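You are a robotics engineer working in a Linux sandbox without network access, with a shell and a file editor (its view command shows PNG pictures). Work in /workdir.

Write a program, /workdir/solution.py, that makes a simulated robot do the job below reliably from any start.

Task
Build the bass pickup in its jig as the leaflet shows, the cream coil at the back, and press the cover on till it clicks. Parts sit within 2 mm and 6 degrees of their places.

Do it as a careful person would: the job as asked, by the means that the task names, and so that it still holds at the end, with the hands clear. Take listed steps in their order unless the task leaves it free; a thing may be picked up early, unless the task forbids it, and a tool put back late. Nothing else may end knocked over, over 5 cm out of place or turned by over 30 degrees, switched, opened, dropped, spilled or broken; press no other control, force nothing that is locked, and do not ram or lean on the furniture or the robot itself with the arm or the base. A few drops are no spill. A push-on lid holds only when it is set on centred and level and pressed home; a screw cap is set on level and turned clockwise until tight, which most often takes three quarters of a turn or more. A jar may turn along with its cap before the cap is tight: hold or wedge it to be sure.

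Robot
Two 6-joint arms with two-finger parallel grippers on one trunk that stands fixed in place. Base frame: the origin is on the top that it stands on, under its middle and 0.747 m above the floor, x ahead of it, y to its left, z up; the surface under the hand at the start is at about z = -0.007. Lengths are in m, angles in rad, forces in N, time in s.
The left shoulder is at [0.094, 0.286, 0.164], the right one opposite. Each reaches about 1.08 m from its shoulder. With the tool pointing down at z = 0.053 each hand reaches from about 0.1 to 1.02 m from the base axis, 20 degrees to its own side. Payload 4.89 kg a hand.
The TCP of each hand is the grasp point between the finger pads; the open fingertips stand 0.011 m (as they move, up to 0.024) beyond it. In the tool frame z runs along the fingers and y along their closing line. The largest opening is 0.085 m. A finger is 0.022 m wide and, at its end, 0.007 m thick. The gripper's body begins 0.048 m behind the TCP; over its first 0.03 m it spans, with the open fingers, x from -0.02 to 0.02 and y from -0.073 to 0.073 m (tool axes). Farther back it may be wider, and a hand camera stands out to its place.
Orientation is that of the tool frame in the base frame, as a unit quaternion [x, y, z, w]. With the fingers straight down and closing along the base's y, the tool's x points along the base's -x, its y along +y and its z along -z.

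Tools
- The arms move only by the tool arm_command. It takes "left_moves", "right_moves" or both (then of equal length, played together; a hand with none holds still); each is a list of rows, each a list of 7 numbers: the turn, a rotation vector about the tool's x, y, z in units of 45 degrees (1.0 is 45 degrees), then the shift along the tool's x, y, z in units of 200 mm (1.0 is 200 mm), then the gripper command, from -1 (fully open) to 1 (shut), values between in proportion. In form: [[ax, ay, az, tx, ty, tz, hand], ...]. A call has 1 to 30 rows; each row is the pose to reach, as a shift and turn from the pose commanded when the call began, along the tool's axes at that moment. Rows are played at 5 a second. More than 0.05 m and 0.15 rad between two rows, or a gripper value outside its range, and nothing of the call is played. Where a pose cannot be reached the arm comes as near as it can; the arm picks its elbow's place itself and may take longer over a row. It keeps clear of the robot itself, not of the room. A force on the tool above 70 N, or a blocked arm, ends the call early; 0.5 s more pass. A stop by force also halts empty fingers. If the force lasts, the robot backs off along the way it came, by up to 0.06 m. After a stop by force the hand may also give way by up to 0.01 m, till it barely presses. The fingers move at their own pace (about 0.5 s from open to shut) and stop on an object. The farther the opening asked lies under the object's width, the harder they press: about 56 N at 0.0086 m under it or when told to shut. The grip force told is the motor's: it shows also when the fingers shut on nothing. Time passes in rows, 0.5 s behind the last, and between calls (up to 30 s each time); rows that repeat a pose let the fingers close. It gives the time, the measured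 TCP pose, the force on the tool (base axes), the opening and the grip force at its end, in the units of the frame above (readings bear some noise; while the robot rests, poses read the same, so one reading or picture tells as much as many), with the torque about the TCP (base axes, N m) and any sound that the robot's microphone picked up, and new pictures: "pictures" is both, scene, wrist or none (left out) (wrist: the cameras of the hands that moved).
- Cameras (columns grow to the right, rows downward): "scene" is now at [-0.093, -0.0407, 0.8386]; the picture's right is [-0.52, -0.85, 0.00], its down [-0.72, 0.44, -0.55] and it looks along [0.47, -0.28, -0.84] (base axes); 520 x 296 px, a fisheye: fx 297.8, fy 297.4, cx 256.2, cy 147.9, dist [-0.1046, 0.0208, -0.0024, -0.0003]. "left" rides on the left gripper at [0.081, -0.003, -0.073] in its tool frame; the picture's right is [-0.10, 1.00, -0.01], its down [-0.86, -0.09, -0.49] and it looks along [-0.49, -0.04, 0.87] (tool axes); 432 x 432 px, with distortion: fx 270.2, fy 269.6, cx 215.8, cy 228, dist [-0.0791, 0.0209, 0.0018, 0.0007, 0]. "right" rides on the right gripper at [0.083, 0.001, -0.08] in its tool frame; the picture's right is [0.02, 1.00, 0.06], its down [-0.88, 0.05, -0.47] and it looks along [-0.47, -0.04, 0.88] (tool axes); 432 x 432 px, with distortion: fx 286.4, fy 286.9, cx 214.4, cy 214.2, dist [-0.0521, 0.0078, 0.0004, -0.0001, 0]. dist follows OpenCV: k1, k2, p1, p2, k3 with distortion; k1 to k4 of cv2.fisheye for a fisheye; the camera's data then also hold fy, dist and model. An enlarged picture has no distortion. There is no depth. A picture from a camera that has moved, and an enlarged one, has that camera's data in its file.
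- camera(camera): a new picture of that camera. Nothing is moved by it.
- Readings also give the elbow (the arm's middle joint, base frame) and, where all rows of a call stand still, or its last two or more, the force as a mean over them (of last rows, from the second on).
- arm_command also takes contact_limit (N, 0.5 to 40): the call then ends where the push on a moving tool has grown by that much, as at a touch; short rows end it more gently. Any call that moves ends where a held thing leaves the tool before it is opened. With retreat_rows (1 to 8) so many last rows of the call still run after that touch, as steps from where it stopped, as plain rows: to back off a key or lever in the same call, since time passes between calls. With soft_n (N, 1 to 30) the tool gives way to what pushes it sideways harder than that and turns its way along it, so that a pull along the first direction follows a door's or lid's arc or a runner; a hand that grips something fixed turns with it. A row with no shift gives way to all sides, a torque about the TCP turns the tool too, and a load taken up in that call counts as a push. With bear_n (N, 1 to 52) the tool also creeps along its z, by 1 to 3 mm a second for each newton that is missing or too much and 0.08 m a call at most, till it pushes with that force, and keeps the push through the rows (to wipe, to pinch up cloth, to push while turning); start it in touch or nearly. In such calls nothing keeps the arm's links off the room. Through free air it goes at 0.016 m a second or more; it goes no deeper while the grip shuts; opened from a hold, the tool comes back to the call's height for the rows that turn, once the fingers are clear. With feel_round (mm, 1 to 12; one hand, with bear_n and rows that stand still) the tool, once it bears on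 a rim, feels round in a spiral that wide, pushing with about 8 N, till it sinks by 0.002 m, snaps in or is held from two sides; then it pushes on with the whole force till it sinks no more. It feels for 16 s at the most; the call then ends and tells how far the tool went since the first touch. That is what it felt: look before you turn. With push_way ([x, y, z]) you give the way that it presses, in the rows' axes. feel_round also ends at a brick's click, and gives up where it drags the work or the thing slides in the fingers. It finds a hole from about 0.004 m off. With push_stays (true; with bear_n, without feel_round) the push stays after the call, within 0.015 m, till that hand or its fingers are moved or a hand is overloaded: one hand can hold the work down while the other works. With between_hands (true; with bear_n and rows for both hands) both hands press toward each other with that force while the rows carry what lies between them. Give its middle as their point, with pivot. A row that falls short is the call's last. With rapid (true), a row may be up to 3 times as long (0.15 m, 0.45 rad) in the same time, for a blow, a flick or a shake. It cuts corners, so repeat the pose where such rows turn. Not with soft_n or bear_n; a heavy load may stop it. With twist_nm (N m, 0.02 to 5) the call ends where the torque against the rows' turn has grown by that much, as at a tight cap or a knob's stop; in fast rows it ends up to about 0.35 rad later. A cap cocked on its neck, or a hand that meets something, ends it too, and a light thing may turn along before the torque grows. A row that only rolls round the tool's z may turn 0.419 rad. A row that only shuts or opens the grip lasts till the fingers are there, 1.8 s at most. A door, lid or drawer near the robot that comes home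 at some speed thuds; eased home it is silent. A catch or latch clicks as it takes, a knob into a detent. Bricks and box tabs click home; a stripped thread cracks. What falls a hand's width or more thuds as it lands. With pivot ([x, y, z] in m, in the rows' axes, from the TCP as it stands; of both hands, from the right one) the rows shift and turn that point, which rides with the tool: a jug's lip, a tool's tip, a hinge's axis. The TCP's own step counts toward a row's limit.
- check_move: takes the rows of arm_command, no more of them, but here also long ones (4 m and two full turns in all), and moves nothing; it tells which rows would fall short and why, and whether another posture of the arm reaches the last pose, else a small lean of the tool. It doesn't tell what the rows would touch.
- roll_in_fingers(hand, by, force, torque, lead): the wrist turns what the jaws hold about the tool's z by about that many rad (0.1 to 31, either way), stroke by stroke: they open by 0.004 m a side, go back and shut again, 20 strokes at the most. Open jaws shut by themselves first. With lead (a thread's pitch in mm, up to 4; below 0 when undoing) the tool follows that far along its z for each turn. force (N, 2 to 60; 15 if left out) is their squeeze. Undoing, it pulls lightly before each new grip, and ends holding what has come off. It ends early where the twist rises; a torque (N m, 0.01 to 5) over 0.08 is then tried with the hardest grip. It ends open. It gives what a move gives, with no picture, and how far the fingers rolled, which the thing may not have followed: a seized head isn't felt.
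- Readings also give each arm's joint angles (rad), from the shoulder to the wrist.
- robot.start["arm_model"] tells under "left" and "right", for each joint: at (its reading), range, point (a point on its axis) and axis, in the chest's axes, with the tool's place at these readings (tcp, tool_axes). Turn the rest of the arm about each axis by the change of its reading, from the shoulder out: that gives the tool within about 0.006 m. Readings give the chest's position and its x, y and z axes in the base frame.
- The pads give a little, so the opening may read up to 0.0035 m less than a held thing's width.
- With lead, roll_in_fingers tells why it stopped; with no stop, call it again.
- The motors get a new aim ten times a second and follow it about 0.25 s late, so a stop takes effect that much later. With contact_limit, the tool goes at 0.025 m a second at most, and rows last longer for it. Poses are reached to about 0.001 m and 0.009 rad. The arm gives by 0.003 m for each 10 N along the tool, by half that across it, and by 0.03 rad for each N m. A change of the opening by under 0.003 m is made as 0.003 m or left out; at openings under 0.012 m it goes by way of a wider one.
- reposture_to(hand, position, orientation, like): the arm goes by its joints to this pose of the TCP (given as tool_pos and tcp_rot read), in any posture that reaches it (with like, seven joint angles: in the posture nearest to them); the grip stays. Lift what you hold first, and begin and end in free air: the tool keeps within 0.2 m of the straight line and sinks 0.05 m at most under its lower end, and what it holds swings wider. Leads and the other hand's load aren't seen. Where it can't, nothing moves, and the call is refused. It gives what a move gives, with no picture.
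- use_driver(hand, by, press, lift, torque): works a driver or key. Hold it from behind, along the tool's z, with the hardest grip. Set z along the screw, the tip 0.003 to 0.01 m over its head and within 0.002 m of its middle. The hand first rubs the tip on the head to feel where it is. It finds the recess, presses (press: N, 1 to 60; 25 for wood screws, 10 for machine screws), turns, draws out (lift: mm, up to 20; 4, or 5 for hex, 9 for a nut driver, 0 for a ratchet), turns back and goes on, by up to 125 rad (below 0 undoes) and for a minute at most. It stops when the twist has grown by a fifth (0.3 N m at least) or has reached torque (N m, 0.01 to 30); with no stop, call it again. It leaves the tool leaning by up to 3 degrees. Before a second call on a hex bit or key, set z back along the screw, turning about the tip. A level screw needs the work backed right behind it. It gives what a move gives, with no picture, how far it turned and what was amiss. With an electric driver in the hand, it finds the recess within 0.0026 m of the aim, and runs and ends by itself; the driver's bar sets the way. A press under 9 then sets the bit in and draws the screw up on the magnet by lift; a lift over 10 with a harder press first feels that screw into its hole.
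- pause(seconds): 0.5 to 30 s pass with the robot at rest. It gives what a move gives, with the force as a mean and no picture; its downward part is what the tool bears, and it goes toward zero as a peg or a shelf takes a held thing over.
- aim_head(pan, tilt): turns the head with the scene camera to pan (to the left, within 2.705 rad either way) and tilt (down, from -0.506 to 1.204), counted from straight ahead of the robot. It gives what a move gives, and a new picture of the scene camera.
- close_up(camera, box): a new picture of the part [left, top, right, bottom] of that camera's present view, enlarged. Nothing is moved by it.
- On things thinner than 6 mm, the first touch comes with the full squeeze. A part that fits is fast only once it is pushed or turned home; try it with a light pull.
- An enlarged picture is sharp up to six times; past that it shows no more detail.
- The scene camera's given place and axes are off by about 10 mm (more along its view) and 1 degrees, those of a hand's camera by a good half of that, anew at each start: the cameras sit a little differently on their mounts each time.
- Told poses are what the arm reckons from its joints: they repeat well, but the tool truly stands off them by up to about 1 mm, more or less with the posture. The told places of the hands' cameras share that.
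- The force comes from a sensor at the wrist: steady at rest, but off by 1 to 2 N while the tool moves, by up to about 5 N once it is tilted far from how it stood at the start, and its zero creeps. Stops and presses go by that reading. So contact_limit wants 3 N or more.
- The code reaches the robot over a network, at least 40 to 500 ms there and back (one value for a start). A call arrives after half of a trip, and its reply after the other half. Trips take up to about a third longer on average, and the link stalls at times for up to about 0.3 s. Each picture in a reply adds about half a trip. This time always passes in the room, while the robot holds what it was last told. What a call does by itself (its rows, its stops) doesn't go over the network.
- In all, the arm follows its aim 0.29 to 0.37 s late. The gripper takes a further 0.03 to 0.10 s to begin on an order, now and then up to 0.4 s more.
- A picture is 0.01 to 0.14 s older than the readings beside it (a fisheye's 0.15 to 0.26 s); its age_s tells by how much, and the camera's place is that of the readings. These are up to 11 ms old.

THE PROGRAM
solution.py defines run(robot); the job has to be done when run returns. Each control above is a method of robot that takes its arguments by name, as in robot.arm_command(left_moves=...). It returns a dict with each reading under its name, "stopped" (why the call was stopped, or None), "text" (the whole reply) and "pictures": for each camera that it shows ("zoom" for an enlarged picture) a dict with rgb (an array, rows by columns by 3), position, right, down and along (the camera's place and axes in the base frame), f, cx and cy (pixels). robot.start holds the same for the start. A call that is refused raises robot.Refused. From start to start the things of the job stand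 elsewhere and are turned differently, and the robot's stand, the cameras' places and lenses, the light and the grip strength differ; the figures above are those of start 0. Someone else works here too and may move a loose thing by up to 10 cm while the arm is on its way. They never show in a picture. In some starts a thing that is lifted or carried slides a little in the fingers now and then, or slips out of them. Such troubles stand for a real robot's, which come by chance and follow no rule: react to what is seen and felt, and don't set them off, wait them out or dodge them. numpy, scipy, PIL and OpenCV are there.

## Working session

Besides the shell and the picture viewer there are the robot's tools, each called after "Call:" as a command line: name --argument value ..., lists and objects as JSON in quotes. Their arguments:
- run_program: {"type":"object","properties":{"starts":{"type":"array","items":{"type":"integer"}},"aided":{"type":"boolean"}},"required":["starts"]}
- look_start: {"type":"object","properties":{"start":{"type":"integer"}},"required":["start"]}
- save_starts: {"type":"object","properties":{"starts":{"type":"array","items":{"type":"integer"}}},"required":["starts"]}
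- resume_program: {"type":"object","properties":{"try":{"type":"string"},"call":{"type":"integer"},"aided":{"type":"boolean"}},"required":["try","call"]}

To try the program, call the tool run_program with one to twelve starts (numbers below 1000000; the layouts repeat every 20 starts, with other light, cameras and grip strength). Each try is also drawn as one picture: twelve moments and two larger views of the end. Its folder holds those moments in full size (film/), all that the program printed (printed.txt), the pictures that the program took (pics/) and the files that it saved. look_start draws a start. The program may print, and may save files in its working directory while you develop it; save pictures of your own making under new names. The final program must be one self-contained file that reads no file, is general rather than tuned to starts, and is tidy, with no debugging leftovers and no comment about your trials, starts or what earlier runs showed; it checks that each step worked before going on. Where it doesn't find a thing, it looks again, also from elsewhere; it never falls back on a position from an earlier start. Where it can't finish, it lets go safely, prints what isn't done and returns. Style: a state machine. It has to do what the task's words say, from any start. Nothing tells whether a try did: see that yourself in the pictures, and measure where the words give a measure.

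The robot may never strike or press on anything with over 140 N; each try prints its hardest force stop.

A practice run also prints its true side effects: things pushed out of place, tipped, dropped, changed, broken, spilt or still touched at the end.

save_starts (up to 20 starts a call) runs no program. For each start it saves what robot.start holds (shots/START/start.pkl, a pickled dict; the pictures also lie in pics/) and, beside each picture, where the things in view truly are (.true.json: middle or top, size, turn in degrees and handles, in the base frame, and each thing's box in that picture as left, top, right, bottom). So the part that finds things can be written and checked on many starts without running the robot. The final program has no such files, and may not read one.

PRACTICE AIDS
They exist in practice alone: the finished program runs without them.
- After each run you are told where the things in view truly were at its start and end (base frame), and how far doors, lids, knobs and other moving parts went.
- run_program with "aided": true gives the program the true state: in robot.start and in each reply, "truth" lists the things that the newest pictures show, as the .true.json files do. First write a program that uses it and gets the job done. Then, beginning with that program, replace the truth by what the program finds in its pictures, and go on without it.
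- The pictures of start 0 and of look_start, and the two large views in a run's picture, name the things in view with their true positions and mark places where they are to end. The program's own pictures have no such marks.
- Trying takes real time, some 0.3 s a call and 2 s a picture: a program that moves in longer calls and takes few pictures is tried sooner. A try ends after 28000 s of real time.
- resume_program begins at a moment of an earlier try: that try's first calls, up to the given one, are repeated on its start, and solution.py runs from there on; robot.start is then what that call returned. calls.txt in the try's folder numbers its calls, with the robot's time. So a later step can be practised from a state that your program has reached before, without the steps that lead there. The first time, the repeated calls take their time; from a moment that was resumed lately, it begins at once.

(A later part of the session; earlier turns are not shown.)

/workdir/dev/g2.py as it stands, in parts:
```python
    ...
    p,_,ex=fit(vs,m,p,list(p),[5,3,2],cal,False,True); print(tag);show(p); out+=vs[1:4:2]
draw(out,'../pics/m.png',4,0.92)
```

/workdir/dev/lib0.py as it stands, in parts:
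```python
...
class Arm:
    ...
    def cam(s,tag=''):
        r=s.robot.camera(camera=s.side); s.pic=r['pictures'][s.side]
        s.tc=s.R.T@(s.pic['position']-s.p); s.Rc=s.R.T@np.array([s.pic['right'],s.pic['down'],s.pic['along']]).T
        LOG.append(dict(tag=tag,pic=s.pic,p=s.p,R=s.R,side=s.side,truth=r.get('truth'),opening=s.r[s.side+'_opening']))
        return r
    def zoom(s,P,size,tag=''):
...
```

Call:
run_program --starts '[0,1,2,3,4,5,6,7,8,9,20,21]' --aided true

```text
start 0: the program crashed; ended at 18 s after 11 calls; force stops 0; side effects: none; picture: runs/007_start0/film.png
truly, at the start (base frame, m): bar magnet middle [0.169, 0.219, 0.015], turned -121.0 degrees; cream coil middle [0.229, 0.222, 0.011], turned -87.0 degrees; black coil middle [0.305, 0.167, 0.011], turned -32.0 degrees; pickup cover middle [0.343, -0.011, 0.016], turned -175.0 degrees; pickup leaflet middle [0.578, 0.085, 0.126], turned -95.0 degrees; blue band t-shirt middle [0.654, 0.458, 0.035], its own corners (two of the hem, then the upper outer ends) [[0.639, 0.569, -0.005], [0.677, 0.442, -0.005], [0.526, 0.545, -0.005], [0.713, 0.533, -0.006]], the middle of its top edge [0.629, 0.331, -0.004], 13% lying open; pickup kit board middle [0.284, 0.049, 0.006], turned -87.0 degrees; pickup base plate middle [0.242, 0.047, 0.023], turned -87.0 degrees
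truly, at the end (base frame, m): bar magnet middle [0.169, 0.219, 0.015], turned -121.0 degrees; cream coil middle [0.229, 0.222, 0.011], turned -87.0 degrees; black coil middle [0.305, 0.167, 0.011], turned -32.0 degrees; pickup cover middle [0.343, -0.011, 0.016], turned -175.0 degrees
START [ 0.554  -0.0892  0.2803] [0.53   0.4009 0.2969] [0.0, 1.0, 0.001, 0.001] [0.0, 1.0, -0.001, -0.001] [0.363, 0.215, 0.0, 1.501, 1.719, 1.571, 0.361] [-0.25, -0.089, 0.0, 1.782, 1.689, 1.569, -0.248] [-0.0, -0.0, 0.1642] [0.06, 0.42, 0.0]
go right [ 0.554  -0.0892  0.36  ] err mm [-0.3 -0.1  0.2] mrad [ 2. -2.  0.] F [0.0, -0.7, -0.4] M [0.11, -0.01, -0.02] open 0.0851 0.2 t 1.1 None [0.363, 0.206, 0.0, 1.309, 1.518, 1.569, 0.361]
path [ 0.1382 -0.8739  0.3604] [ 0.13818489 -0.87330688  0.36      ] [-1.696, -0.12, 0.0, 1.648, 1.527, 1.569, -0.295] None
go left [0.53   0.4009 0.36  ] err mm [-0.2 -0.1  0.5] mrad [-2.  2.  0.] F [0.3, 0.8, -0.4] M [-0.12, 0.07, -0.02] open 0.0851 0.0 t 8.9 None [-0.25, -0.096, 0.0, 1.627, 1.529, 1.569, -0.248]
path [0.1376 0.8734 0.361 ] [0.13818489 0.87330688 0.36      ] [-1.696, -0.124, 0.0, 1.651, 1.531, 1.571, -0.297] None
tile [108, 159, 211, 263] 3.83 times; it has an f, cx and cy of its own
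tile [199, 160, 313, 263] 4.18 times; it has an f, cx and cy of its own
tile [301, 159, 404, 263] 3.83 times; it has an f, cx and cy of its own
tile [119, 85, 217, 166] 4.49 times; it has an f, cx and cy of its own
tile [204, 85, 308, 166] 4.83 times; it has an f, cx and cy of its own
tile [295, 85, 393, 166] 4.50 times; it has an f, cx and cy of its own
Traceback (most recent call last):
  File "solution.py", line 74, in run
    z('leaflet',[t for t in T if t['name']=='pickup leaflet'][0]['centre'],0.2)
                ~~~~~~~~~~~~~~~~~~~~~~~~~~~~~~~~~~~~~~~~~~~~~^^^
IndexError: list index out of range

start 1: the program crashed; ended at 19 s after 11 calls; force stops 0; side effects: none; picture: runs/007_start1/film.png
truly, at the start (base frame, m): bar magnet middle [0.159, 0.186, 0.016], turned 93.0 degrees; cream coil middle [0.21, 0.139, 0.012], turned -117.0 degrees; black coil middle [0.274, 0.204, 0.012], turned -84.0 degrees; pole piece middle [0.392, -0.104, 0.018], turned -121.0 degrees; pole piece middle [0.357, -0.043, 0.018], turned -78.0 degrees; pole piece middle [0.357, -0.072, 0.018], turned -167.0 degrees; pole piece middle [0.324, -0.033, 0.018], turned -81.0 degrees; pickup cover middle [0.328, 0.056, 0.018], turned -165.0 degrees; pickup leaflet middle [0.549, 0.075, 0.127], turned -83.0 degrees; blue band t-shirt middle [0.628, 0.448, 0.036], its own corners (two of the hem, then the upper outer ends) [[0.608, 0.558, -0.004], [0.652, 0.433, -0.005], [0.496, 0.528, -0.004], [0.683, 0.525, -0.005]], the middle of its top edge [0.609, 0.32, -0.003], 13% lying open; pickup kit board middle [0.278, 0.022, 0.008], turned -84.0 degrees; pickup base plate middle [0.235, 0.017, 0.025], turned -84.0 degrees
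truly, at the end (base frame, m): bar magnet middle [0.159, 0.186, 0.016], turned 93.0 degrees; cream coil middle [0.21, 0.139, 0.012], turned -117.0 degrees; black coil middle [0.274, 0.204, 0.012], turned -84.0 degrees; pickup cover middle [0.328, 0.056, 0.018], turned -165.0 degrees
START [ 0.5107 -0.2329  0.2542] [0.5318 0.1783 0.2698] [0.0, 1.0, -0.001, 0.001] [0.001, 1.0, 0.0, -0.001] [0.117, -0.028, 0.0, 1.836, 1.812, 1.573, 0.117] [0.218, 0.066, 0.0, 1.7, 1.766, 1.571, 0.216] [0.0, 0.0001, 0.1641] [0.06, 0.42, 0.0]
go right [ 0.5107 -0.2329  0.36  ] err mm [-0.1 -0.2  0. ] mrad [-2. -2.  0.] F [0.2, 0.9, -0.1] M [-0.14, 0.02, 0.01] open 0.0852 0.1 t 1.3 None [0.115, -0.054, 0.0, 1.59, 1.538, 1.573, 0.115]
path [ 0.1381 -0.8733  0.3599] [ 0.13818489 -0.87330688  0.36      ] [-1.696, -0.122, 0.0, 1.653, 1.531, 1.569, -0.297] None
go left [0.5318 0.1783 0.36  ] err mm [ 0.  -0.4  0.2] mrad [ 0.  0. -2.] F [0.4, -0.1, -0.5] M [0.0, 0.06, -0.01] open 0.0852 0.0 t 9.6 None [0.218, 0.049, 0.0, 1.487, 1.536, 1.571, 0.216]
path [0.1368 0.8728 0.3595] [0.13818489 0.87330688 0.36      ] [-1.7, -0.122, 0.0, 1.653, 1.525, 1.569, -0.3] None
tile [110, 155, 208, 255] 3.97 times; it has an f, cx and cy of its own
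tile [197, 156, 306, 254] 4.37 times; it has an f, cx and cy of its own
tile [295, 155, 393, 255] 3.99 times; it has an f, cx and cy of its own
tile [120, 83, 214, 162] 4.66 times; it has an f, cx and cy of its own
tile [201, 83, 301, 162] 5.02 times; it has an f, cx and cy of its own
tile [289, 83, 383, 162] 4.67 times; it has an f, cx and cy of its own
Traceback (most recent call last):
  File "solution.py", line 74, in run
    z('leaflet',[t for t in T if t['name']=='pickup leaflet'][0]['centre'],0.2)
                ~~~~~~~~~~~~~~~~~~~~~~~~~~~~~~~~~~~~~~~~~~~~~^^^
IndexError: list index out of range

start 2: the program crashed; ended at 17 s after 11 calls; force stops 0; side effects: none; picture: runs/007_start2/film.png
truly, at the start (base frame, m): bar magnet middle [0.253, 0.156, 0.021], turned 87.0 degrees; cream coil middle [0.316, 0.152, 0.017], turned -93.0 degrees; black coil middle [0.418, 0.055, 0.017], turned 113.0 degrees; pole piece middle [0.477, -0.19, 0.022], turned -7.0 degrees; pole piece middle [0.415, -0.171, 0.022], turned -33.0 degrees; pickup cover middle [0.45, -0.087, 0.022], turned 88.0 degrees; pickup leaflet middle [0.631, -0.051, 0.131], turned -93.0 degrees; blue band t-shirt middle [0.766, 0.332, 0.04], its own corners (two of the hem, then the upper outer ends) [[0.763, 0.445, 0.0], [0.787, 0.314, 0.0], [0.648, 0.432, 0.0], [0.832, 0.401, -0.001]], the middle of its top edge [0.727, 0.209, 0.001], 13% lying open
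truly, at the end (base frame, m): bar magnet middle [0.253, 0.156, 0.021], turned 87.0 degrees; cream coil middle [0.316, 0.152, 0.017], turned -93.0 degrees; black coil middle [0.418, 0.055, 0.017], turned 113.0 degrees; pole piece middle [0.215, -0.308, 0.022], turned 4.0 degrees; pole piece middle [0.262, -0.353, 0.011], turned 179.0 degrees; pole piece middle [0.477, -0.19, 0.022], turned -7.0 degrees; pole piece middle [0.415, -0.171, 0.022], turned -33.0 degrees; pickup cover middle [0.45, -0.087, 0.022], turned 88.0 degrees
START [ 0.5432 -0.3338  0.3214] [0.5315 0.1799 0.3626] [0.001, 1.0, 0.0, 0.001] [0.001, 1.0, 0.0, 0.001] [-0.099, -0.045, 0.0, 1.681, 1.635, 1.571, -0.098] [0.215, 0.045, 0.0, 1.485, 1.532, 1.571, 0.213] [0.0001, -0.0, 0.164] [0.06, 0.42, 0.0]
go right [ 0.5432 -0.3338  0.36  ] err mm [-0.1  0.6 -0.2] mrad [ 0. -2. -2.] F [0.2, -0.4, 0.0] M [0.07, 0.05, 0.0] open 0.0851 0.0 t 0.9 None [-0.099, -0.047, 0.0, 1.585, 1.539, 1.571, -0.098]
path [ 0.1386 -0.8733  0.36  ] [ 0.13818489 -0.87330688  0.36      ] [-1.696, -0.12, 0.0, 1.649, 1.525, 1.566, -0.298] None
go left [0.5315 0.1799 0.3626] err mm [ 0.  -0.1  0. ] mrad [ 0. -2. -2.] F [0.0, 0.0, 0.2] M [0.0, 0.01, -0.01] open 0.0851 0.0 t 8.7 None [0.215, 0.045, 0.0, 1.485, 1.532, 1.571, 0.213]
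path [0.137  0.8733 0.3621] [0.13818489 0.87330688 0.3626    ] [-1.7, -0.122, 0.0, 1.648, 1.524, 1.566, -0.3] None
tile [111, 158, 211, 260] 3.89 times; it has an f, cx and cy of its own
tile [200, 159, 312, 260] 4.25 times; it has an f, cx and cy of its own
tile [300, 158, 401, 260] 3.87 times; it has an f, cx and cy of its own
tile [122, 85, 218, 165] 4.56 times; it has an f, cx and cy of its own
tile [205, 85, 307, 165] 4.91 times; it has an f, cx and cy of its own
tile [294, 85, 390, 165] 4.56 times; it has an f, cx and cy of its own
Traceback (most recent call last):
  File "solution.py", line 74, in run
    z('leaflet',[t for t in T if t['name']=='pickup leaflet'][0]['centre'],0.2)
                ~~~~~~~~~~~~~~~~~~~~~~~~~~~~~~~~~~~~~~~~~~~~~^^^
IndexError: list index out of range

start 3: the program crashed; ended at 20 s after 11 calls; force stops 0; side effects: none; picture: runs/007_start3/film.png
truly, at the start (base frame, m): bar magnet middle [0.226, 0.191, 0.017], turned -103.0 degrees; cream coil middle [0.231, 0.129, 0.013], turned -145.0 degrees; black coil middle [0.336, 0.174, 0.013], turned -97.0 degrees; pole piece middle [0.435, -0.036, 0.019], turned 127.0 degrees; pole piece middle [0.459, 0.073, 0.019], turned -23.0 degrees; pickup cover middle [0.361, 0.013, 0.018], turned -159.0 degrees; pickup leaflet middle [0.584, -0.018, 0.128], turned -96.0 degrees; blue band t-shirt middle [0.734, 0.339, 0.037], its own corners (two of the hem, then the upper outer ends) [[0.738, 0.451, -0.003], [0.754, 0.32, -0.003], [0.622, 0.446, -0.003], [0.805, 0.403, -0.004]], the middle of its top edge [0.688, 0.218, -0.002], 13% lying open
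truly, at the end (base frame, m): bar magnet middle [0.226, 0.191, 0.017], turned -103.0 degrees; cream coil middle [0.231, 0.129, 0.013], turned -145.0 degrees; black coil middle [0.336, 0.174, 0.013], turned -97.0 degrees; pole piece middle [0.347, -0.153, 0.019], turned -179.0 degrees; pole piece middle [0.435, -0.036, 0.019], turned 127.0 degrees; pole piece middle [0.23, -0.347, 0.007], turned 146.0 degrees; pole piece middle [0.459, 0.073, 0.019], turned -23.0 degrees; pickup cover middle [0.361, 0.013, 0.018], turned -159.0 degrees
START [ 0.6166 -0.2069  0.3219] [0.4913 0.2704 0.3372] [0.0, 1.0, 0.0, 0.0] [-0.001, 1.0, 0.0, 0.0] [0.138, 0.211, 0.0, 1.4, 1.611, 1.571, 0.14] [0.037, -0.131, 0.0, 1.717, 1.587, 1.571, 0.037] [0.0, 0.0, 0.164] [0.06, 0.42, 0.0]
go right [ 0.6166 -0.2069  0.36  ] err mm [ 0.  -0.1 -0.1] mrad [0. 0. 0.] F [0.5, -0.1, -0.4] M [0.01, 0.08, 0.0] open 0.0852 0.0 t 1.0 None [0.138, 0.211, 0.0, 1.302, 1.515, 1.571, 0.138]
path [ 0.1382 -0.873   0.3597] [ 0.13818489 -0.87330688  0.36      ] [-1.696, -0.12, 0.0, 1.649, 1.525, 1.569, -0.3] None
go left [0.4913 0.2704 0.36  ] err mm [-0.1 -0.1 -0.1] mrad [0. 0. 2.] F [0.2, 0.1, -0.2] M [-0.03, 0.03, -0.02] open 0.0852 0.1 t 9.1 None [0.035, -0.131, 0.0, 1.66, 1.531, 1.571, 0.037]
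path [0.1393 0.8738 0.3593] [0.13818489 0.87330688 0.36      ] [-1.695, -0.12, 0.0, 1.653, 1.531, 1.566, -0.295] None
tile [115, 153, 216, 255] 3.92 times; it has an f, cx and cy of its own
tile [204, 154, 315, 254] 4.30 times; it has an f, cx and cy of its own
tile [304, 153, 405, 255] 3.93 times; it has an f, cx and cy of its own
tile [126, 80, 222, 160] 4.60 times; it has an f, cx and cy of its own
tile [209, 80, 310, 160] 4.98 times; it has an f, cx and cy of its own
tile [297, 80, 394, 160] 4.56 times; it has an f, cx and cy of its own
Traceback (most recent call last):
  File "solution.py", line 74, in run
    z('leaflet',[t for t in T if t['name']=='pickup leaflet'][0]['centre'],0.2)
                ~~~~~~~~~~~~~~~~~~~~~~~~~~~~~~~~~~~~~~~~~~~~~^^^
IndexError: list index out of range

start 4: the program crashed; ended at 17 s after 11 calls; force stops 0; side effects: none; picture: runs/007_start4/film.png
truly, at the start (base frame, m): bar magnet middle [0.136, 0.219, 0.013], turned -84.0 degrees; cream coil middle [0.198, 0.225, 0.01], turned -84.0 degrees; black coil middle [0.259, 0.231, 0.01], turned -84.0 degrees; pickup cover middle [0.331, 0.038, 0.015], turned 174.0 degrees; blue band t-shirt middle [0.612, 0.476, 0.033], its own corners (two of the hem, then the upper outer ends) [[0.592, 0.587, -0.007], [0.636, 0.462, -0.007], [0.48, 0.556, -0.007], [0.667, 0.554, -0.007]], the middle of its top edge [0.594, 0.348, -0.005], 13% lying open; pickup leaflet middle [0.539, 0.077, 0.124], turned -84.0 degrees; folded band t-shirt middle [0.882, 0.553, 0.021], turned -173.0 degrees; folded band t-shirt middle [0.875, 0.546, 0.001], turned -176.0 degrees; pickup kit board middle [0.263, 0.05, 0.005], turned -84.0 degrees
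truly, at the end (base frame, m): bar magnet middle [0.136, 0.219, 0.013], turned -84.0 degrees; cream coil middle [0.198, 0.225, 0.01], turned -84.0 degrees; black coil middle [0.259, 0.231, 0.01], turned -84.0 degrees; pole piece middle [0.263, -0.282, 0.004], turned -167.0 degrees; pickup cover middle [0.331, 0.038, 0.015], turned 174.0 degrees
START [ 0.5375 -0.1603  0.2655] [0.6625 0.402  0.2844] [0.0, 1.0, 0.0, 0.0] [0.0, 1.0, 0.0, 0.0] [0.25, 0.101, 0.0, 1.674, 1.775, 1.571, 0.25] [-0.195, 0.234, 0.0, 1.466, 1.7, 1.571, -0.195] [-0.0, -0.0001, 0.164] [0.06, 0.42, 0.0]
go right [ 0.5375 -0.1603  0.36  ] err mm [-0.4  0.1  0.2] mrad [ 0. -2.  0.] F [-0.1, 0.4, -0.7] M [-0.05, -0.02, -0.01] open 0.0853 0.1 t 1.3 None [0.25, 0.082, 0.0, 1.452, 1.534, 1.571, 0.25]
path [ 0.1379 -0.8727  0.3597] [ 0.13818489 -0.87330688  0.36      ] [-1.696, -0.122, 0.0, 1.651, 1.527, 1.573, -0.3] None
go left [0.6625 0.402  0.36  ] err mm [-0.1 -0.1  0.1] mrad [0. 0. 0.] F [-0.6, -0.7, -1.6] M [0.1, -0.08, -0.01] open 0.0853 0.0 t 9.0 None [-0.194, 0.229, 0.0, 1.281, 1.51, 1.571, -0.195]
path [0.138  0.8727 0.3596] [0.13818489 0.87330688 0.36      ] [-1.696, -0.122, 0.0, 1.653, 1.531, 1.571, -0.298] None
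tile [112, 164, 215, 267] 3.85 times; it has an f, cx and cy of its own
tile [203, 165, 316, 267] 4.23 times; it has an f, cx and cy of its own
tile [305, 164, 407, 268] 3.90 times; it has an f, cx and cy of its own
tile [124, 90, 222, 171] 4.51 times; it has an f, cx and cy of its own
tile [208, 90, 311, 171] 4.88 times; it has an f, cx and cy of its own
tile [298, 90, 396, 171] 4.52 times; it has an f, cx and cy of its own
Traceback (most recent call last):
  File "solution.py", line 74, in run
    z('leaflet',[t for t in T if t['name']=='pickup leaflet'][0]['centre'],0.2)
                ~~~~~~~~~~~~~~~~~~~~~~~~~~~~~~~~~~~~~~~~~~~~~^^^
IndexError: list index out of range

start 5: the program crashed; ended at 19 s after 11 calls; force stops 0; side effects: none; picture: runs/007_start5/film.png
truly, at the start (base frame, m): bar magnet middle [0.218, 0.118, 0.014], turned -84.0 degrees; cream coil middle [0.288, 0.056, 0.011], turned 90.0 degrees; black coil middle [0.393, 0.067, 0.011], turned -57.0 degrees; pole piece middle [0.427, -0.284, 0.016], turned -81.0 degrees; pole piece middle [0.457, -0.202, 0.016], turned -71.0 degrees; pole piece middle [0.376, -0.372, 0.005], turned -117.0 degrees; pole piece middle [0.446, -0.154, 0.016], turned -13.0 degrees; pole piece middle [0.391, -0.159, 0.016], turned -153.0 degrees; pickup cover middle [0.456, -0.018, 0.016], turned -73.0 degrees; pickup leaflet middle [0.626, -0.01, 0.125], turned -83.0 degrees; pickup kit board middle [0.346, -0.048, 0.006], turned -84.0 degrees; pickup base plate middle [0.304, -0.053, 0.023], turned -84.0 degrees
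truly, at the end (base frame, m): bar magnet middle [0.218, 0.118, 0.014], turned -84.0 degrees; cream coil middle [0.288, 0.056, 0.011], turned 90.0 degrees; black coil middle [0.393, 0.067, 0.011], turned -57.0 degrees; pole piece middle [0.427, -0.284, 0.016], turned -81.0 degrees; pole piece middle [0.457, -0.202, 0.016], turned -71.0 degrees; pole piece middle [0.376, -0.372, 0.005], turned -117.0 degrees; pole piece middle [0.446, -0.154, 0.016], turned -13.0 degrees; pole piece middle [0.391, -0.159, 0.016], turned -153.0 degrees; pickup cover middle [0.456, -0.018, 0.016], turned -73.0 degrees
START [ 0.53   -0.3509  0.2705] [0.5592 0.0454 0.3408] [0.001, 1.0, 0.001, -0.001] [0.0, 1.0, 0.0, 0.0] [-0.141, -0.068, 0.0, 1.833, 1.763, 1.569, -0.138] [0.428, 0.281, 0.0, 1.264, 1.543, 1.571, 0.428] [0.0002, -0.0001, 0.1641] [0.06, 0.42, 0.0]
go right [ 0.53   -0.3509  0.36  ] err mm [-0.2 -0.1  0. ] mrad [ 2.  0. -2.] F [0.2, -0.1, -0.2] M [0.01, 0.03, -0.02] open 0.0852 0.1 t 1.4 None [-0.141, -0.086, 0.0, 1.618, 1.532, 1.569, -0.14]
path [ 0.1376 -0.8731  0.3596] [ 0.13818489 -0.87330688  0.36      ] [-1.7, -0.122, 0.0, 1.653, 1.527, 1.564, -0.298] None
go left [0.5592 0.0454 0.36  ] err mm [ 0.1 -0.2  0. ] mrad [0. 0. 0.] F [-0.4, 0.0, -0.3] M [0.0, -0.05, -0.03] open 0.0852 0.1 t 9.2 None [0.428, 0.283, 0.0, 1.211, 1.494, 1.571, 0.428]
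path [0.1383 0.8734 0.3602] [0.13818489 0.87330688 0.36      ] [-1.695, -0.122, 0.0, 1.651, 1.531, 1.573, -0.3] None
tile [127, 164, 223, 261] 4.10 times; it has an f, cx and cy of its own
tile [212, 165, 318, 261] 4.49 times; it has an f, cx and cy of its own
tile [308, 164, 403, 261] 4.15 times; it has an f, cx and cy of its own
tile [138, 95, 229, 171] 4.84 times; it has an f, cx and cy of its own
tile [217, 95, 314, 171] 5.18 times; it has an f, cx and cy of its own
tile [302, 95, 393, 171] 4.84 times; it has an f, cx and cy of its own
Traceback (most recent call last):
  File "solution.py", line 74, in run
    z('leaflet',[t for t in T if t['name']=='pickup leaflet'][0]['centre'],0.2)
                ~~~~~~~~~~~~~~~~~~~~~~~~~~~~~~~~~~~~~~~~~~~~~^^^
IndexError: list index out of range

start 6: the program crashed; ended at 21 s after 11 calls; force stops 0; side effects: none; picture: runs/007_start6/film.png
truly, at the start (base frame, m): bar magnet middle [0.225, 0.252, 0.02], turned -84.0 degrees; cream coil middle [0.289, 0.259, 0.016], turned -84.0 degrees; black coil middle [0.364, 0.198, 0.016], turned 71.0 degrees; pole piece middle [0.438, -0.075, 0.022], turned -41.0 degrees; pole piece middle [0.471, -0.05, 0.022], turned 64.0 degrees; pole piece middle [0.515, 0.085, 0.022], turned 63.0 degrees; pole piece middle [0.377, -0.069, 0.022], turned 80.0 degrees; pickup cover middle [0.437, 0.095, 0.022], turned 38.0 degrees; pickup leaflet middle [0.634, 0.107, 0.13], turned -84.0 degrees; pickup kit board middle [0.357, 0.078, 0.011], turned -84.0 degrees; pickup base plate middle [0.313, 0.073, 0.029], turned -84.0 degrees
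truly, at the end (base frame, m): bar magnet middle [0.225, 0.252, 0.02], turned -84.0 degrees; cream coil middle [0.289, 0.259, 0.016], turned -84.0 degrees; black coil middle [0.364, 0.198, 0.016], turned 71.0 degrees; pole piece middle [0.438, -0.075, 0.022], turned -41.0 degrees; pole piece middle [0.471, -0.05, 0.022], turned 64.0 degrees; pole piece middle [0.273, -0.241, 0.022], turned -144.0 degrees; pole piece middle [0.515, 0.085, 0.022], turned 63.0 degrees; pole piece middle [0.377, -0.069, 0.022], turned 80.0 degrees; pickup cover middle [0.437, 0.095, 0.022], turned 38.0 degrees
START [ 0.5991 -0.2467  0.2677] [0.5384 0.1582 0.357 ] [0.001, 1.0, 0.0, 0.0] [0.001, 1.0, 0.0, 0.0] [0.072, 0.154, 0.0, 1.607, 1.761, 1.571, 0.073] [0.251, 0.086, 0.0, 1.454, 1.541, 1.571, 0.251] [-0.0001, -0.0001, 0.164] [0.06, 0.42, 0.0]
go right [ 0.5991 -0.2467  0.36  ] err mm [-0.2  0.1  0.1] mrad [ 0. -2. -2.] F [0.7, 0.2, -0.7] M [-0.01, 0.1, -0.01] open 0.0852 0.0 t 1.4 None [0.072, 0.136, 0.0, 1.391, 1.529, 1.571, 0.073]
path [ 0.1379 -0.8736  0.3597] [ 0.13818489 -0.87330688  0.36      ] [-1.696, -0.12, 0.0, 1.651, 1.529, 1.569, -0.297] None
go left [0.5384 0.1582 0.36  ] err mm [-0.1  0.   0.2] mrad [0. 0. 0.] F [-0.3, -0.1, -0.9] M [0.01, -0.04, 0.01] open 0.0852 0.1 t 9.5 None [0.251, 0.087, 0.0, 1.447, 1.532, 1.569, 0.251]
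path [0.1373 0.873  0.3594] [0.13818489 0.87330688 0.36      ] [-1.698, -0.12, 0.0, 1.651, 1.525, 1.569, -0.297] None
tile [131, 163, 232, 264] 3.96 times; it has an f, cx and cy of its own
tile [220, 164, 330, 264] 4.36 times; it has an f, cx and cy of its own
tile [319, 164, 420, 265] 3.95 times; it has an f, cx and cy of its own
tile [142, 91, 238, 170] 4.62 times; it has an f, cx and cy of its own
tile [225, 91, 326, 170] 4.98 times; it has an f, cx and cy of its own
tile [313, 91, 409, 170] 4.62 times; it has an f, cx and cy of its own
Traceback (most recent call last):
  File "solution.py", line 74, in run
    z('leaflet',[t for t in T if t['name']=='pickup leaflet'][0]['centre'],0.2)
                ~~~~~~~~~~~~~~~~~~~~~~~~~~~~~~~~~~~~~~~~~~~~~^^^
IndexError: list index out of range

start 7: the program crashed; ended at 21 s after 11 calls; force stops 0; side effects: none; picture: runs/007_start7/film.png
truly, at the start (base frame, m): bar magnet middle [0.273, 0.193, 0.016], turned -95.0 degrees; cream coil middle [0.334, 0.187, 0.012], turned -95.0 degrees; black coil middle [0.391, 0.13, 0.012], turned -55.0 degrees; pole piece middle [0.377, 0.096, 0.018], turned -55.0 degrees; pole piece middle [0.375, -0.095, 0.018], turned 89.0 degrees; pickup cover middle [0.462, 0.041, 0.018], turned 3.0 degrees; pickup leaflet middle [0.64, -0.021, 0.127], turned -95.0 degrees; pickup kit board middle [0.364, 0.005, 0.008], turned -95.0 degrees; pickup base plate middle [0.322, 0.009, 0.025], turned -95.0 degrees; blue band t-shirt middle [0.788, 0.357, 0.036], its own corners (two of the hem, then the upper outer ends) [[0.79, 0.469, -0.004], [0.809, 0.338, -0.004], [0.674, 0.461, -0.004], [0.857, 0.422, -0.004]], the middle of its top edge [0.746, 0.234, -0.002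], 13% lying open
truly, at the end (base frame, m): bar magnet middle [0.273, 0.193, 0.016], turned -95.0 degrees; cream coil middle [0.334, 0.187, 0.012], turned -95.0 degrees; black coil middle [0.391, 0.13, 0.012], turned -55.0 degrees; pole piece middle [0.377, 0.096, 0.018], turned -55.0 degrees; pole piece middle [0.208, -0.275, 0.018], turned 83.0 degrees; pole piece middle [0.375, -0.095, 0.018], turned 89.0 degrees; pole piece middle [0.233, -0.208, 0.018], turned -119.0 degrees; pickup cover middle [0.462, 0.041, 0.018], turned 3.0 degrees
START [ 0.603  -0.4629  0.2563] [0.5591 0.0479 0.2528] [0.001, 1.0, 0.0, 0.0] [0.0, 1.0, 0.0, -0.001] [-0.326, 0.108, 0.0, 1.689, 1.798, 1.571, -0.326] [0.424, 0.295, 0.0, 1.47, 1.765, 1.571, 0.424] [-0.0001, 0.0, 0.1642] [0.06, 0.42, 0.0]
go right [ 0.603  -0.4629  0.36  ] err mm [ 0.   0.2 -0.1] mrad [ 0. -2. -2.] F [0.0, 0.1, -0.5] M [0.0, 0.01, 0.0] open 0.0853 0.0 t 1.3 None [-0.326, 0.084, 0.0, 1.45, 1.536, 1.571, -0.326]
path [ 0.1385 -0.8731  0.3597] [ 0.13818489 -0.87330688  0.36      ] [-1.695, -0.122, 0.0, 1.653, 1.531, 1.571, -0.298] None
go left [0.5591 0.0479 0.36  ] err mm [ 0.  -0.7 -0.1] mrad [0. 0. 0.] F [-0.2, -0.2, -0.4] M [0.03, -0.02, -0.03] open 0.0853 0.0 t 9.6 None [0.424, 0.279, 0.0, 1.216, 1.496, 1.571, 0.424]
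path [0.1392 0.8736 0.36  ] [0.13818489 0.87330688 0.36      ] [-1.695, -0.12, 0.0, 1.649, 1.529, 1.571, -0.297] None
tile [98, 159, 204, 268] 3.68 times; it has an f, cx and cy of its own
tile [192, 161, 310, 267] 4.04 times; it has an f, cx and cy of its own
tile [298, 160, 404, 268] 3.69 times; it has an f, cx and cy of its own
tile [109, 82, 211, 167] 4.29 times; it has an f, cx and cy of its own
tile [197, 82, 305, 167] 4.65 times; it has an f, cx and cy of its own
tile [291, 82, 393, 167] 4.31 times; it has an f, cx and cy of its own
Traceback (most recent call last):
  File "solution.py", line 74, in run
    z('leaflet',[t for t in T if t['name']=='pickup leaflet'][0]['centre'],0.2)
                ~~~~~~~~~~~~~~~~~~~~~~~~~~~~~~~~~~~~~~~~~~~~~^^^
IndexError: list index out of range

start 8: the program crashed; ended at 19 s after 11 calls; force stops 0; side effects: none; picture: runs/007_start8/film.png
truly, at the start (base frame, m): bar magnet middle [0.277, 0.232, 0.022], turned 81.0 degrees; cream coil middle [0.296, 0.16, 0.018], turned -120.0 degrees; black coil middle [0.392, 0.219, 0.018], turned -97.0 degrees; pole piece middle [0.379, -0.023, 0.023], turned -103.0 degrees; pickup cover middle [0.427, 0.084, 0.023], turned 66.0 degrees; pickup leaflet middle [0.633, 0.016, 0.132], turned -96.0 degrees; blue band t-shirt middle [0.789, 0.376, 0.041], its own corners (two of the hem, then the upper outer ends) [[0.793, 0.488, 0.001], [0.809, 0.356, 0.0], [0.678, 0.483, 0.0], [0.86, 0.44, 0.0]], the middle of its top edge [0.743, 0.255, 0.002], 13% lying open; pickup kit board middle [0.355, 0.035, 0.013], turned -97.0 degrees; pickup base plate middle [0.311, 0.041, 0.031], turned -97.0 degrees
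truly, at the end (base frame, m): bar magnet middle [0.277, 0.232, 0.022], turned 81.0 degrees; cream coil middle [0.296, 0.16, 0.018], turned -120.0 degrees; black coil middle [0.392, 0.219, 0.018], turned -97.0 degrees; pole piece middle [0.338, -0.296, 0.012], turned -4.0 degrees; pickup cover middle [0.427, 0.084, 0.023], turned 66.0 degrees
START [ 0.5458 -0.1299  0.3107] [0.6349 0.3103 0.3101] [0.0, 1.0, 0.0, 0.0] [0.0, 1.0, 0.0, 0.0] [0.298, 0.14, 0.0, 1.513, 1.653, 1.571, 0.298] [-0.044, 0.187, 0.0, 1.459, 1.646, 1.571, -0.042] [0.0001, -0.0001, 0.164] [0.06, 0.42, 0.0]
go right [ 0.5458 -0.1299  0.36  ] err mm [0.3 0.1 0. ] mrad [ 2. -2.  0.] F [0.0, 0.2, -0.7] M [-0.03, 0.01, -0.01] open 0.0851 0.1 t 1.1 None [0.298, 0.136, 0.0, 1.391, 1.529, 1.571, 0.298]
path [ 0.138  -0.8725  0.3597] [ 0.13818489 -0.87330688  0.36      ] [-1.696, -0.122, 0.0, 1.651, 1.527, 1.569, -0.297] None
go left [0.6349 0.3103 0.36  ] err mm [-0.3  0.1  0.3] mrad [0. 0. 0.] F [-0.1, 0.0, -0.9] M [0.01, 0.0, -0.01] open 0.0851 0.0 t 9.1 None [-0.042, 0.185, 0.0, 1.335, 1.518, 1.571, -0.042]
path [0.1374 0.8733 0.3595] [0.13818489 0.87330688 0.36      ] [-1.698, -0.12, 0.0, 1.651, 1.527, 1.569, -0.298] None
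tile [121, 155, 219, 254] 4.09 times; it has an f, cx and cy of its own
tile [208, 156, 316, 254] 4.44 times; it has an f, cx and cy of its own
tile [305, 155, 404, 254] 4.05 times; it has an f, cx and cy of its own
tile [132, 84, 226, 161] 4.74 times; it has an f, cx and cy of its own
tile [213, 84, 311, 161] 5.13 times; it has an f, cx and cy of its own
tile [299, 84, 393, 161] 4.74 times; it has an f, cx and cy of its own
Traceback (most recent call last):
  File "solution.py", line 74, in run
    z('leaflet',[t for t in T if t['name']=='pickup leaflet'][0]['centre'],0.2)
                ~~~~~~~~~~~~~~~~~~~~~~~~~~~~~~~~~~~~~~~~~~~~~^^^
IndexError: list index out of range

start 9: the program crashed; ended at 18 s after 11 calls; force stops 0; side effects: none; picture: runs/007_start9/film.png
truly, at the start (base frame, m): bar magnet middle [0.251, 0.235, 0.017], turned -96.0 degrees; cream coil middle [0.313, 0.228, 0.013], turned -96.0 degrees; black coil middle [0.386, 0.166, 0.013], turned 57.0 degrees; pickup cover middle [0.407, 0.03, 0.018], turned 138.0 degrees; pickup leaflet middle [0.618, 0.02, 0.127], turned -96.0 degrees; blue band t-shirt middle [0.771, 0.387, 0.036], its own corners (two of the hem, then the upper outer ends) [[0.774, 0.5, -0.004], [0.792, 0.368, -0.004], [0.658, 0.493, -0.004], [0.841, 0.452, -0.004]], the middle of its top edge [0.727, 0.266, -0.002], 13% lying open; pickup kit board middle [0.341, 0.042, 0.008], turned -96.0 degrees; pickup base plate middle [0.298, 0.046, 0.026], turned -96.0 degrees
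truly, at the end (base frame, m): bar magnet middle [0.251, 0.235, 0.017], turned -96.0 degrees; cream coil middle [0.313, 0.228, 0.013], turned -96.0 degrees; black coil middle [0.386, 0.166, 0.013], turned 57.0 degrees; pole piece middle [0.275, -0.288, 0.007], turned 108.0 degrees; pole piece middle [0.232, -0.292, 0.007], turned 178.0 degrees; pickup cover middle [0.407, 0.03, 0.018], turned 138.0 degrees
START [ 0.5432 -0.1403  0.3036] [0.5618 0.2558 0.3503] [0.0, 1.0, 0.0, 0.0] [-0.001, 1.0, 0.0, 0.0] [0.283, 0.122, 0.0, 1.552, 1.674, 1.571, 0.281] [0.059, 0.044, 0.0, 1.517, 1.56, 1.571, 0.061] [-0.0002, 0.0001, 0.1642] [0.06, 0.42, 0.0]
go right [ 0.5432 -0.1403  0.36  ] err mm [-0.1  0.  -0.3] mrad [0. 0. 0.] F [-0.1, -0.1, -0.2] M [0.0, 0.01, -0.01] open 0.0851 0.0 t 1.2 None [0.283, 0.117, 0.0, 1.414, 1.532, 1.571, 0.281]
path [ 0.1389 -0.8737  0.3594] [ 0.13818489 -0.87330688  0.36      ] [-1.696, -0.12, 0.0, 1.651, 1.529, 1.566, -0.3] None
go left [0.5618 0.2558 0.36  ] err mm [-0.2 -0.1  0.3] mrad [0. 0. 2.] F [-0.1, 1.1, -1.1] M [-0.15, 0.0, -0.02] open 0.0851 0.1 t 9.1 None [0.059, 0.044, 0.0, 1.492, 1.536, 1.571, 0.061]
path [0.1381 0.8732 0.3596] [0.13818489 0.87330688 0.36      ] [-1.698, -0.122, 0.0, 1.653, 1.529, 1.566, -0.298] None
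tile [124, 164, 224, 265] 3.91 times; it has an f, cx and cy of its own
tile [212, 165, 323, 264] 4.30 times; it has an f, cx and cy of its own
tile [312, 164, 411, 265] 3.96 times; it has an f, cx and cy of its own
tile [135, 91, 230, 170] 4.61 times; it has an f, cx and cy of its own
tile [217, 92, 318, 171] 4.98 times; it has an f, cx and cy of its own
tile [305, 91, 401, 171] 4.57 times; it has an f, cx and cy of its own
Traceback (most recent call last):
  File "solution.py", line 74, in run
    z('leaflet',[t for t in T if t['name']=='pickup leaflet'][0]['centre'],0.2)
                ~~~~~~~~~~~~~~~~~~~~~~~~~~~~~~~~~~~~~~~~~~~~~^^^
IndexError: list index out of range

start 20: the program crashed; ended at 21 s after 11 calls; force stops 0; side effects: none; picture: runs/007_start20/film.png
truly, at the start (base frame, m): bar magnet middle [0.169, 0.219, 0.015], turned -121.0 degrees; cream coil middle [0.229, 0.222, 0.011], turned -87.0 degrees; black coil middle [0.305, 0.167, 0.011], turned -32.0 degrees; pickup cover middle [0.343, -0.011, 0.016], turned -175.0 degrees; blue band t-shirt middle [0.654, 0.458, 0.035], its own corners (two of the hem, then the upper outer ends) [[0.639, 0.569, -0.005], [0.677, 0.442, -0.005], [0.526, 0.545, -0.005], [0.713, 0.533, -0.006]], the middle of its top edge [0.629, 0.331, -0.004], 13% lying open; pickup leaflet middle [0.578, 0.085, 0.126], turned -95.0 degrees
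truly, at the end (base frame, m): bar magnet middle [0.169, 0.219, 0.015], turned -121.0 degrees; cream coil middle [0.229, 0.222, 0.011], turned -87.0 degrees; black coil middle [0.305, 0.167, 0.011], turned -32.0 degrees; pickup cover middle [0.343, -0.011, 0.016], turned -175.0 degrees
START [ 0.555  -0.0791  0.343 ] [0.4822 0.3861 0.2695] [0.0, 1.0, 0.0, -0.001] [0.0, 1.0, 0.0, 0.0] [0.379, 0.223, 0.0, 1.33, 1.552, 1.569, 0.377] [-0.243, -0.199, 0.0, 1.948, 1.749, 1.571, -0.241] [-0.0001, -0.0001, 0.1639] [0.06, 0.42, 0.0]
go right [ 0.555  -0.0791  0.36  ] err mm [-0.4  0.2 -0.3] mrad [0. 2. 0.] F [0.2, -0.1, -0.6] M [0.02, 0.02, -0.01] open 0.0853 0.0 t 1.0 None [0.379, 0.225, 0.0, 1.286, 1.51, 1.569, 0.377]
path [ 0.1385 -0.8734  0.3596] [ 0.13818489 -0.87330688  0.36      ] [-1.698, -0.122, 0.0, 1.653, 1.529, 1.566, -0.297] None
go left [0.4822 0.3861 0.36  ] err mm [-0.2  0.   0.1] mrad [ 0. -2.  0.] F [0.0, -0.2, -0.4] M [0.03, 0.02, 0.0] open 0.0853 0.2 t 9.5 None [-0.243, -0.213, 0.0, 1.726, 1.513, 1.571, -0.243]
path [0.1378 0.8735 0.3601] [0.13818489 0.87330688 0.36      ] [-1.698, -0.122, 0.0, 1.649, 1.529, 1.567, -0.297] None
tile [106, 153, 211, 260] 3.65 times; it has an f, cx and cy of its own
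tile [199, 154, 316, 260] 4.05 times; it has an f, cx and cy of its own
tile [305, 153, 409, 260] 3.70 times; it has an f, cx and cy of its own
tile [117, 76, 218, 160] 4.29 times; it has an f, cx and cy of its own
tile [204, 76, 312, 160] 4.64 times; it has an f, cx and cy of its own
tile [298, 76, 399, 160] 4.30 times; it has an f, cx and cy of its own
Traceback (most recent call last):
  File "solution.py", line 74, in run
    z('leaflet',[t for t in T if t['name']=='pickup leaflet'][0]['centre'],0.2)
                ~~~~~~~~~~~~~~~~~~~~~~~~~~~~~~~~~~~~~~~~~~~~~^^^
IndexError: list index out of range

start 21: the program crashed; ended at 19 s after 11 calls; force stops 0; side effects: none; picture: runs/007_start21/film.png
truly, at the start (base frame, m): bar magnet middle [0.159, 0.186, 0.016], turned 93.0 degrees; cream coil middle [0.21, 0.139, 0.012], turned -117.0 degrees; black coil middle [0.274, 0.204, 0.012], turned -84.0 degrees; pole piece middle [0.392, -0.104, 0.018], turned -121.0 degrees; pole piece middle [0.357, -0.043, 0.018], turned -78.0 degrees; pole piece middle [0.357, -0.072, 0.018], turned -167.0 degrees; pickup cover middle [0.328, 0.056, 0.018], turned -165.0 degrees; pickup leaflet middle [0.549, 0.075, 0.127], turned -83.0 degrees; blue band t-shirt middle [0.628, 0.448, 0.036], its own corners (two of the hem, then the upper outer ends) [[0.608, 0.558, -0.004], [0.652, 0.433, -0.005], [0.496, 0.528, -0.004], [0.683, 0.525, -0.005]], the middle of its top edge [0.609, 0.32, -0.003], 13% lying open; pickup kit board middle [0.278, 0.022, 0.008], turned -84.0 degrees; pickup base plate middle [0.235, 0.017, 0.025], turned -84.0 degrees
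truly, at the end (base frame, m): bar magnet middle [0.159, 0.186, 0.016], turned 93.0 degrees; cream coil middle [0.21, 0.139, 0.012], turned -117.0 degrees; black coil middle [0.274, 0.204, 0.012], turned -84.0 degrees; pole piece middle [0.357, -0.043, 0.018], turned -78.0 degrees; pole piece middle [0.357, -0.072, 0.018], turned -167.0 degrees; pickup cover middle [0.328, 0.056, 0.018], turned -165.0 degrees
START [ 0.5716 -0.35    0.3436] [0.5453 0.1309 0.3183] [0.0, 1.0, 0.001, 0.002] [-0.001, 1.0, 0.001, 0.0] [-0.127, 0.014, 0.0, 1.566, 1.583, 1.569, -0.127] [0.298, 0.136, 0.0, 1.497, 1.634, 1.573, 0.3] [-0.0001, -0.0, 0.164] [0.06, 0.42, 0.0]
go right [ 0.5716 -0.35    0.36  ] err mm [-0.1  0.2 -0.5] mrad [ 2. -4.  0.] F [-0.3, -0.1, -0.5] M [0.02, -0.03, -0.03] open 0.0853 0.1 t 1.0 None [-0.127, 0.014, 0.0, 1.525, 1.541, 1.569, -0.127]
path [ 0.1388 -0.8728  0.3612] [ 0.13818489 -0.87330688  0.36      ] [-1.696, -0.124, 0.0, 1.649, 1.527, 1.567, -0.297] None
go left [0.5453 0.1309 0.36  ] err mm [-0.1 -0.1  0.3] mrad [ 0. -2.  2.] F [0.3, 0.0, 0.2] M [0.02, 0.06, -0.02] open 0.0853 0.0 t 8.9 None [0.298, 0.134, 0.0, 1.393, 1.527, 1.573, 0.3]
path [0.138  0.8733 0.3591] [0.13818489 0.87330688 0.36      ] [-1.696, -0.122, 0.0, 1.655, 1.534, 1.569, -0.297] None
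tile [107, 162, 210, 266] 3.86 times; it has an f, cx and cy of its own
tile [198, 163, 312, 265] 4.20 times; it has an f, cx and cy of its own
tile [300, 162, 403, 266] 3.88 times; it has an f, cx and cy of its own
tile [118, 87, 216, 169] 4.52 times; it has an f, cx and cy of its own
tile [203, 88, 307, 169] 4.85 times; it has an f, cx and cy of its own
tile [293, 87, 392, 169] 4.49 times; it has an f, cx and cy of its own
Traceback (most recent call last):
  File "solution.py", line 74, in run
    z('leaflet',[t for t in T if t['name']=='pickup leaflet'][0]['centre'],0.2)
                ~~~~~~~~~~~~~~~~~~~~~~~~~~~~~~~~~~~~~~~~~~~~~^^^
IndexError: list index out of range
```

```bash
cd /workdir/dev; cat > mos.py <<'E'
import numpy as np, cv2, json, glob
def load(f):
    d=json.load(open(f[:-4]+'.json')); d['rgb']=cv2.imread(f)[...,::-1].copy(); return d
ims=[]
for s in [0,1,2,3,4,5,6,7,8,9,20,21]:
    xs=np.arange(0.6,-0.03,-0.0018); ys=np.arange(0.47,-0.47,-0.0018)
    P=np.stack([*np.meshgrid(xs,ys,indexing='ij'),np.full((len(xs),len(ys)),0.01)],-1)
    out=np.zeros(P.shape,np.uint8)
    for f in sorted(glob.glob(f'../runs/007_start{s}/pics/*zoom.png')):
        d=load(f); q=(P-d['position'])@np.array([d['right'],d['down'],d['along']]).T
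        u=(q[...,0]/q[...,2]*d['f']+d['cx']).astype('f'); v=(q[...,1]/q[...,2]*d['f']+d['cy']).astype('f')
        m=(u>0)&(u<519)&(v>0)&(v<519); out[m]=cv2.remap(cv2.GaussianBlur(d['rgb'],(0,0),.8),u,v,1)[m]
    cv2.putText(out,str(s),(5,20),0,0.7,(255,255,0),2); ims.append(out)
cv2.imwrite('../pics/m.png',np.vstack([np.hstack(ims[i:i+3]) for i in range(0,12,3)])[...,::-1])
E
python3 mos.py
```

```text
(no output)
```

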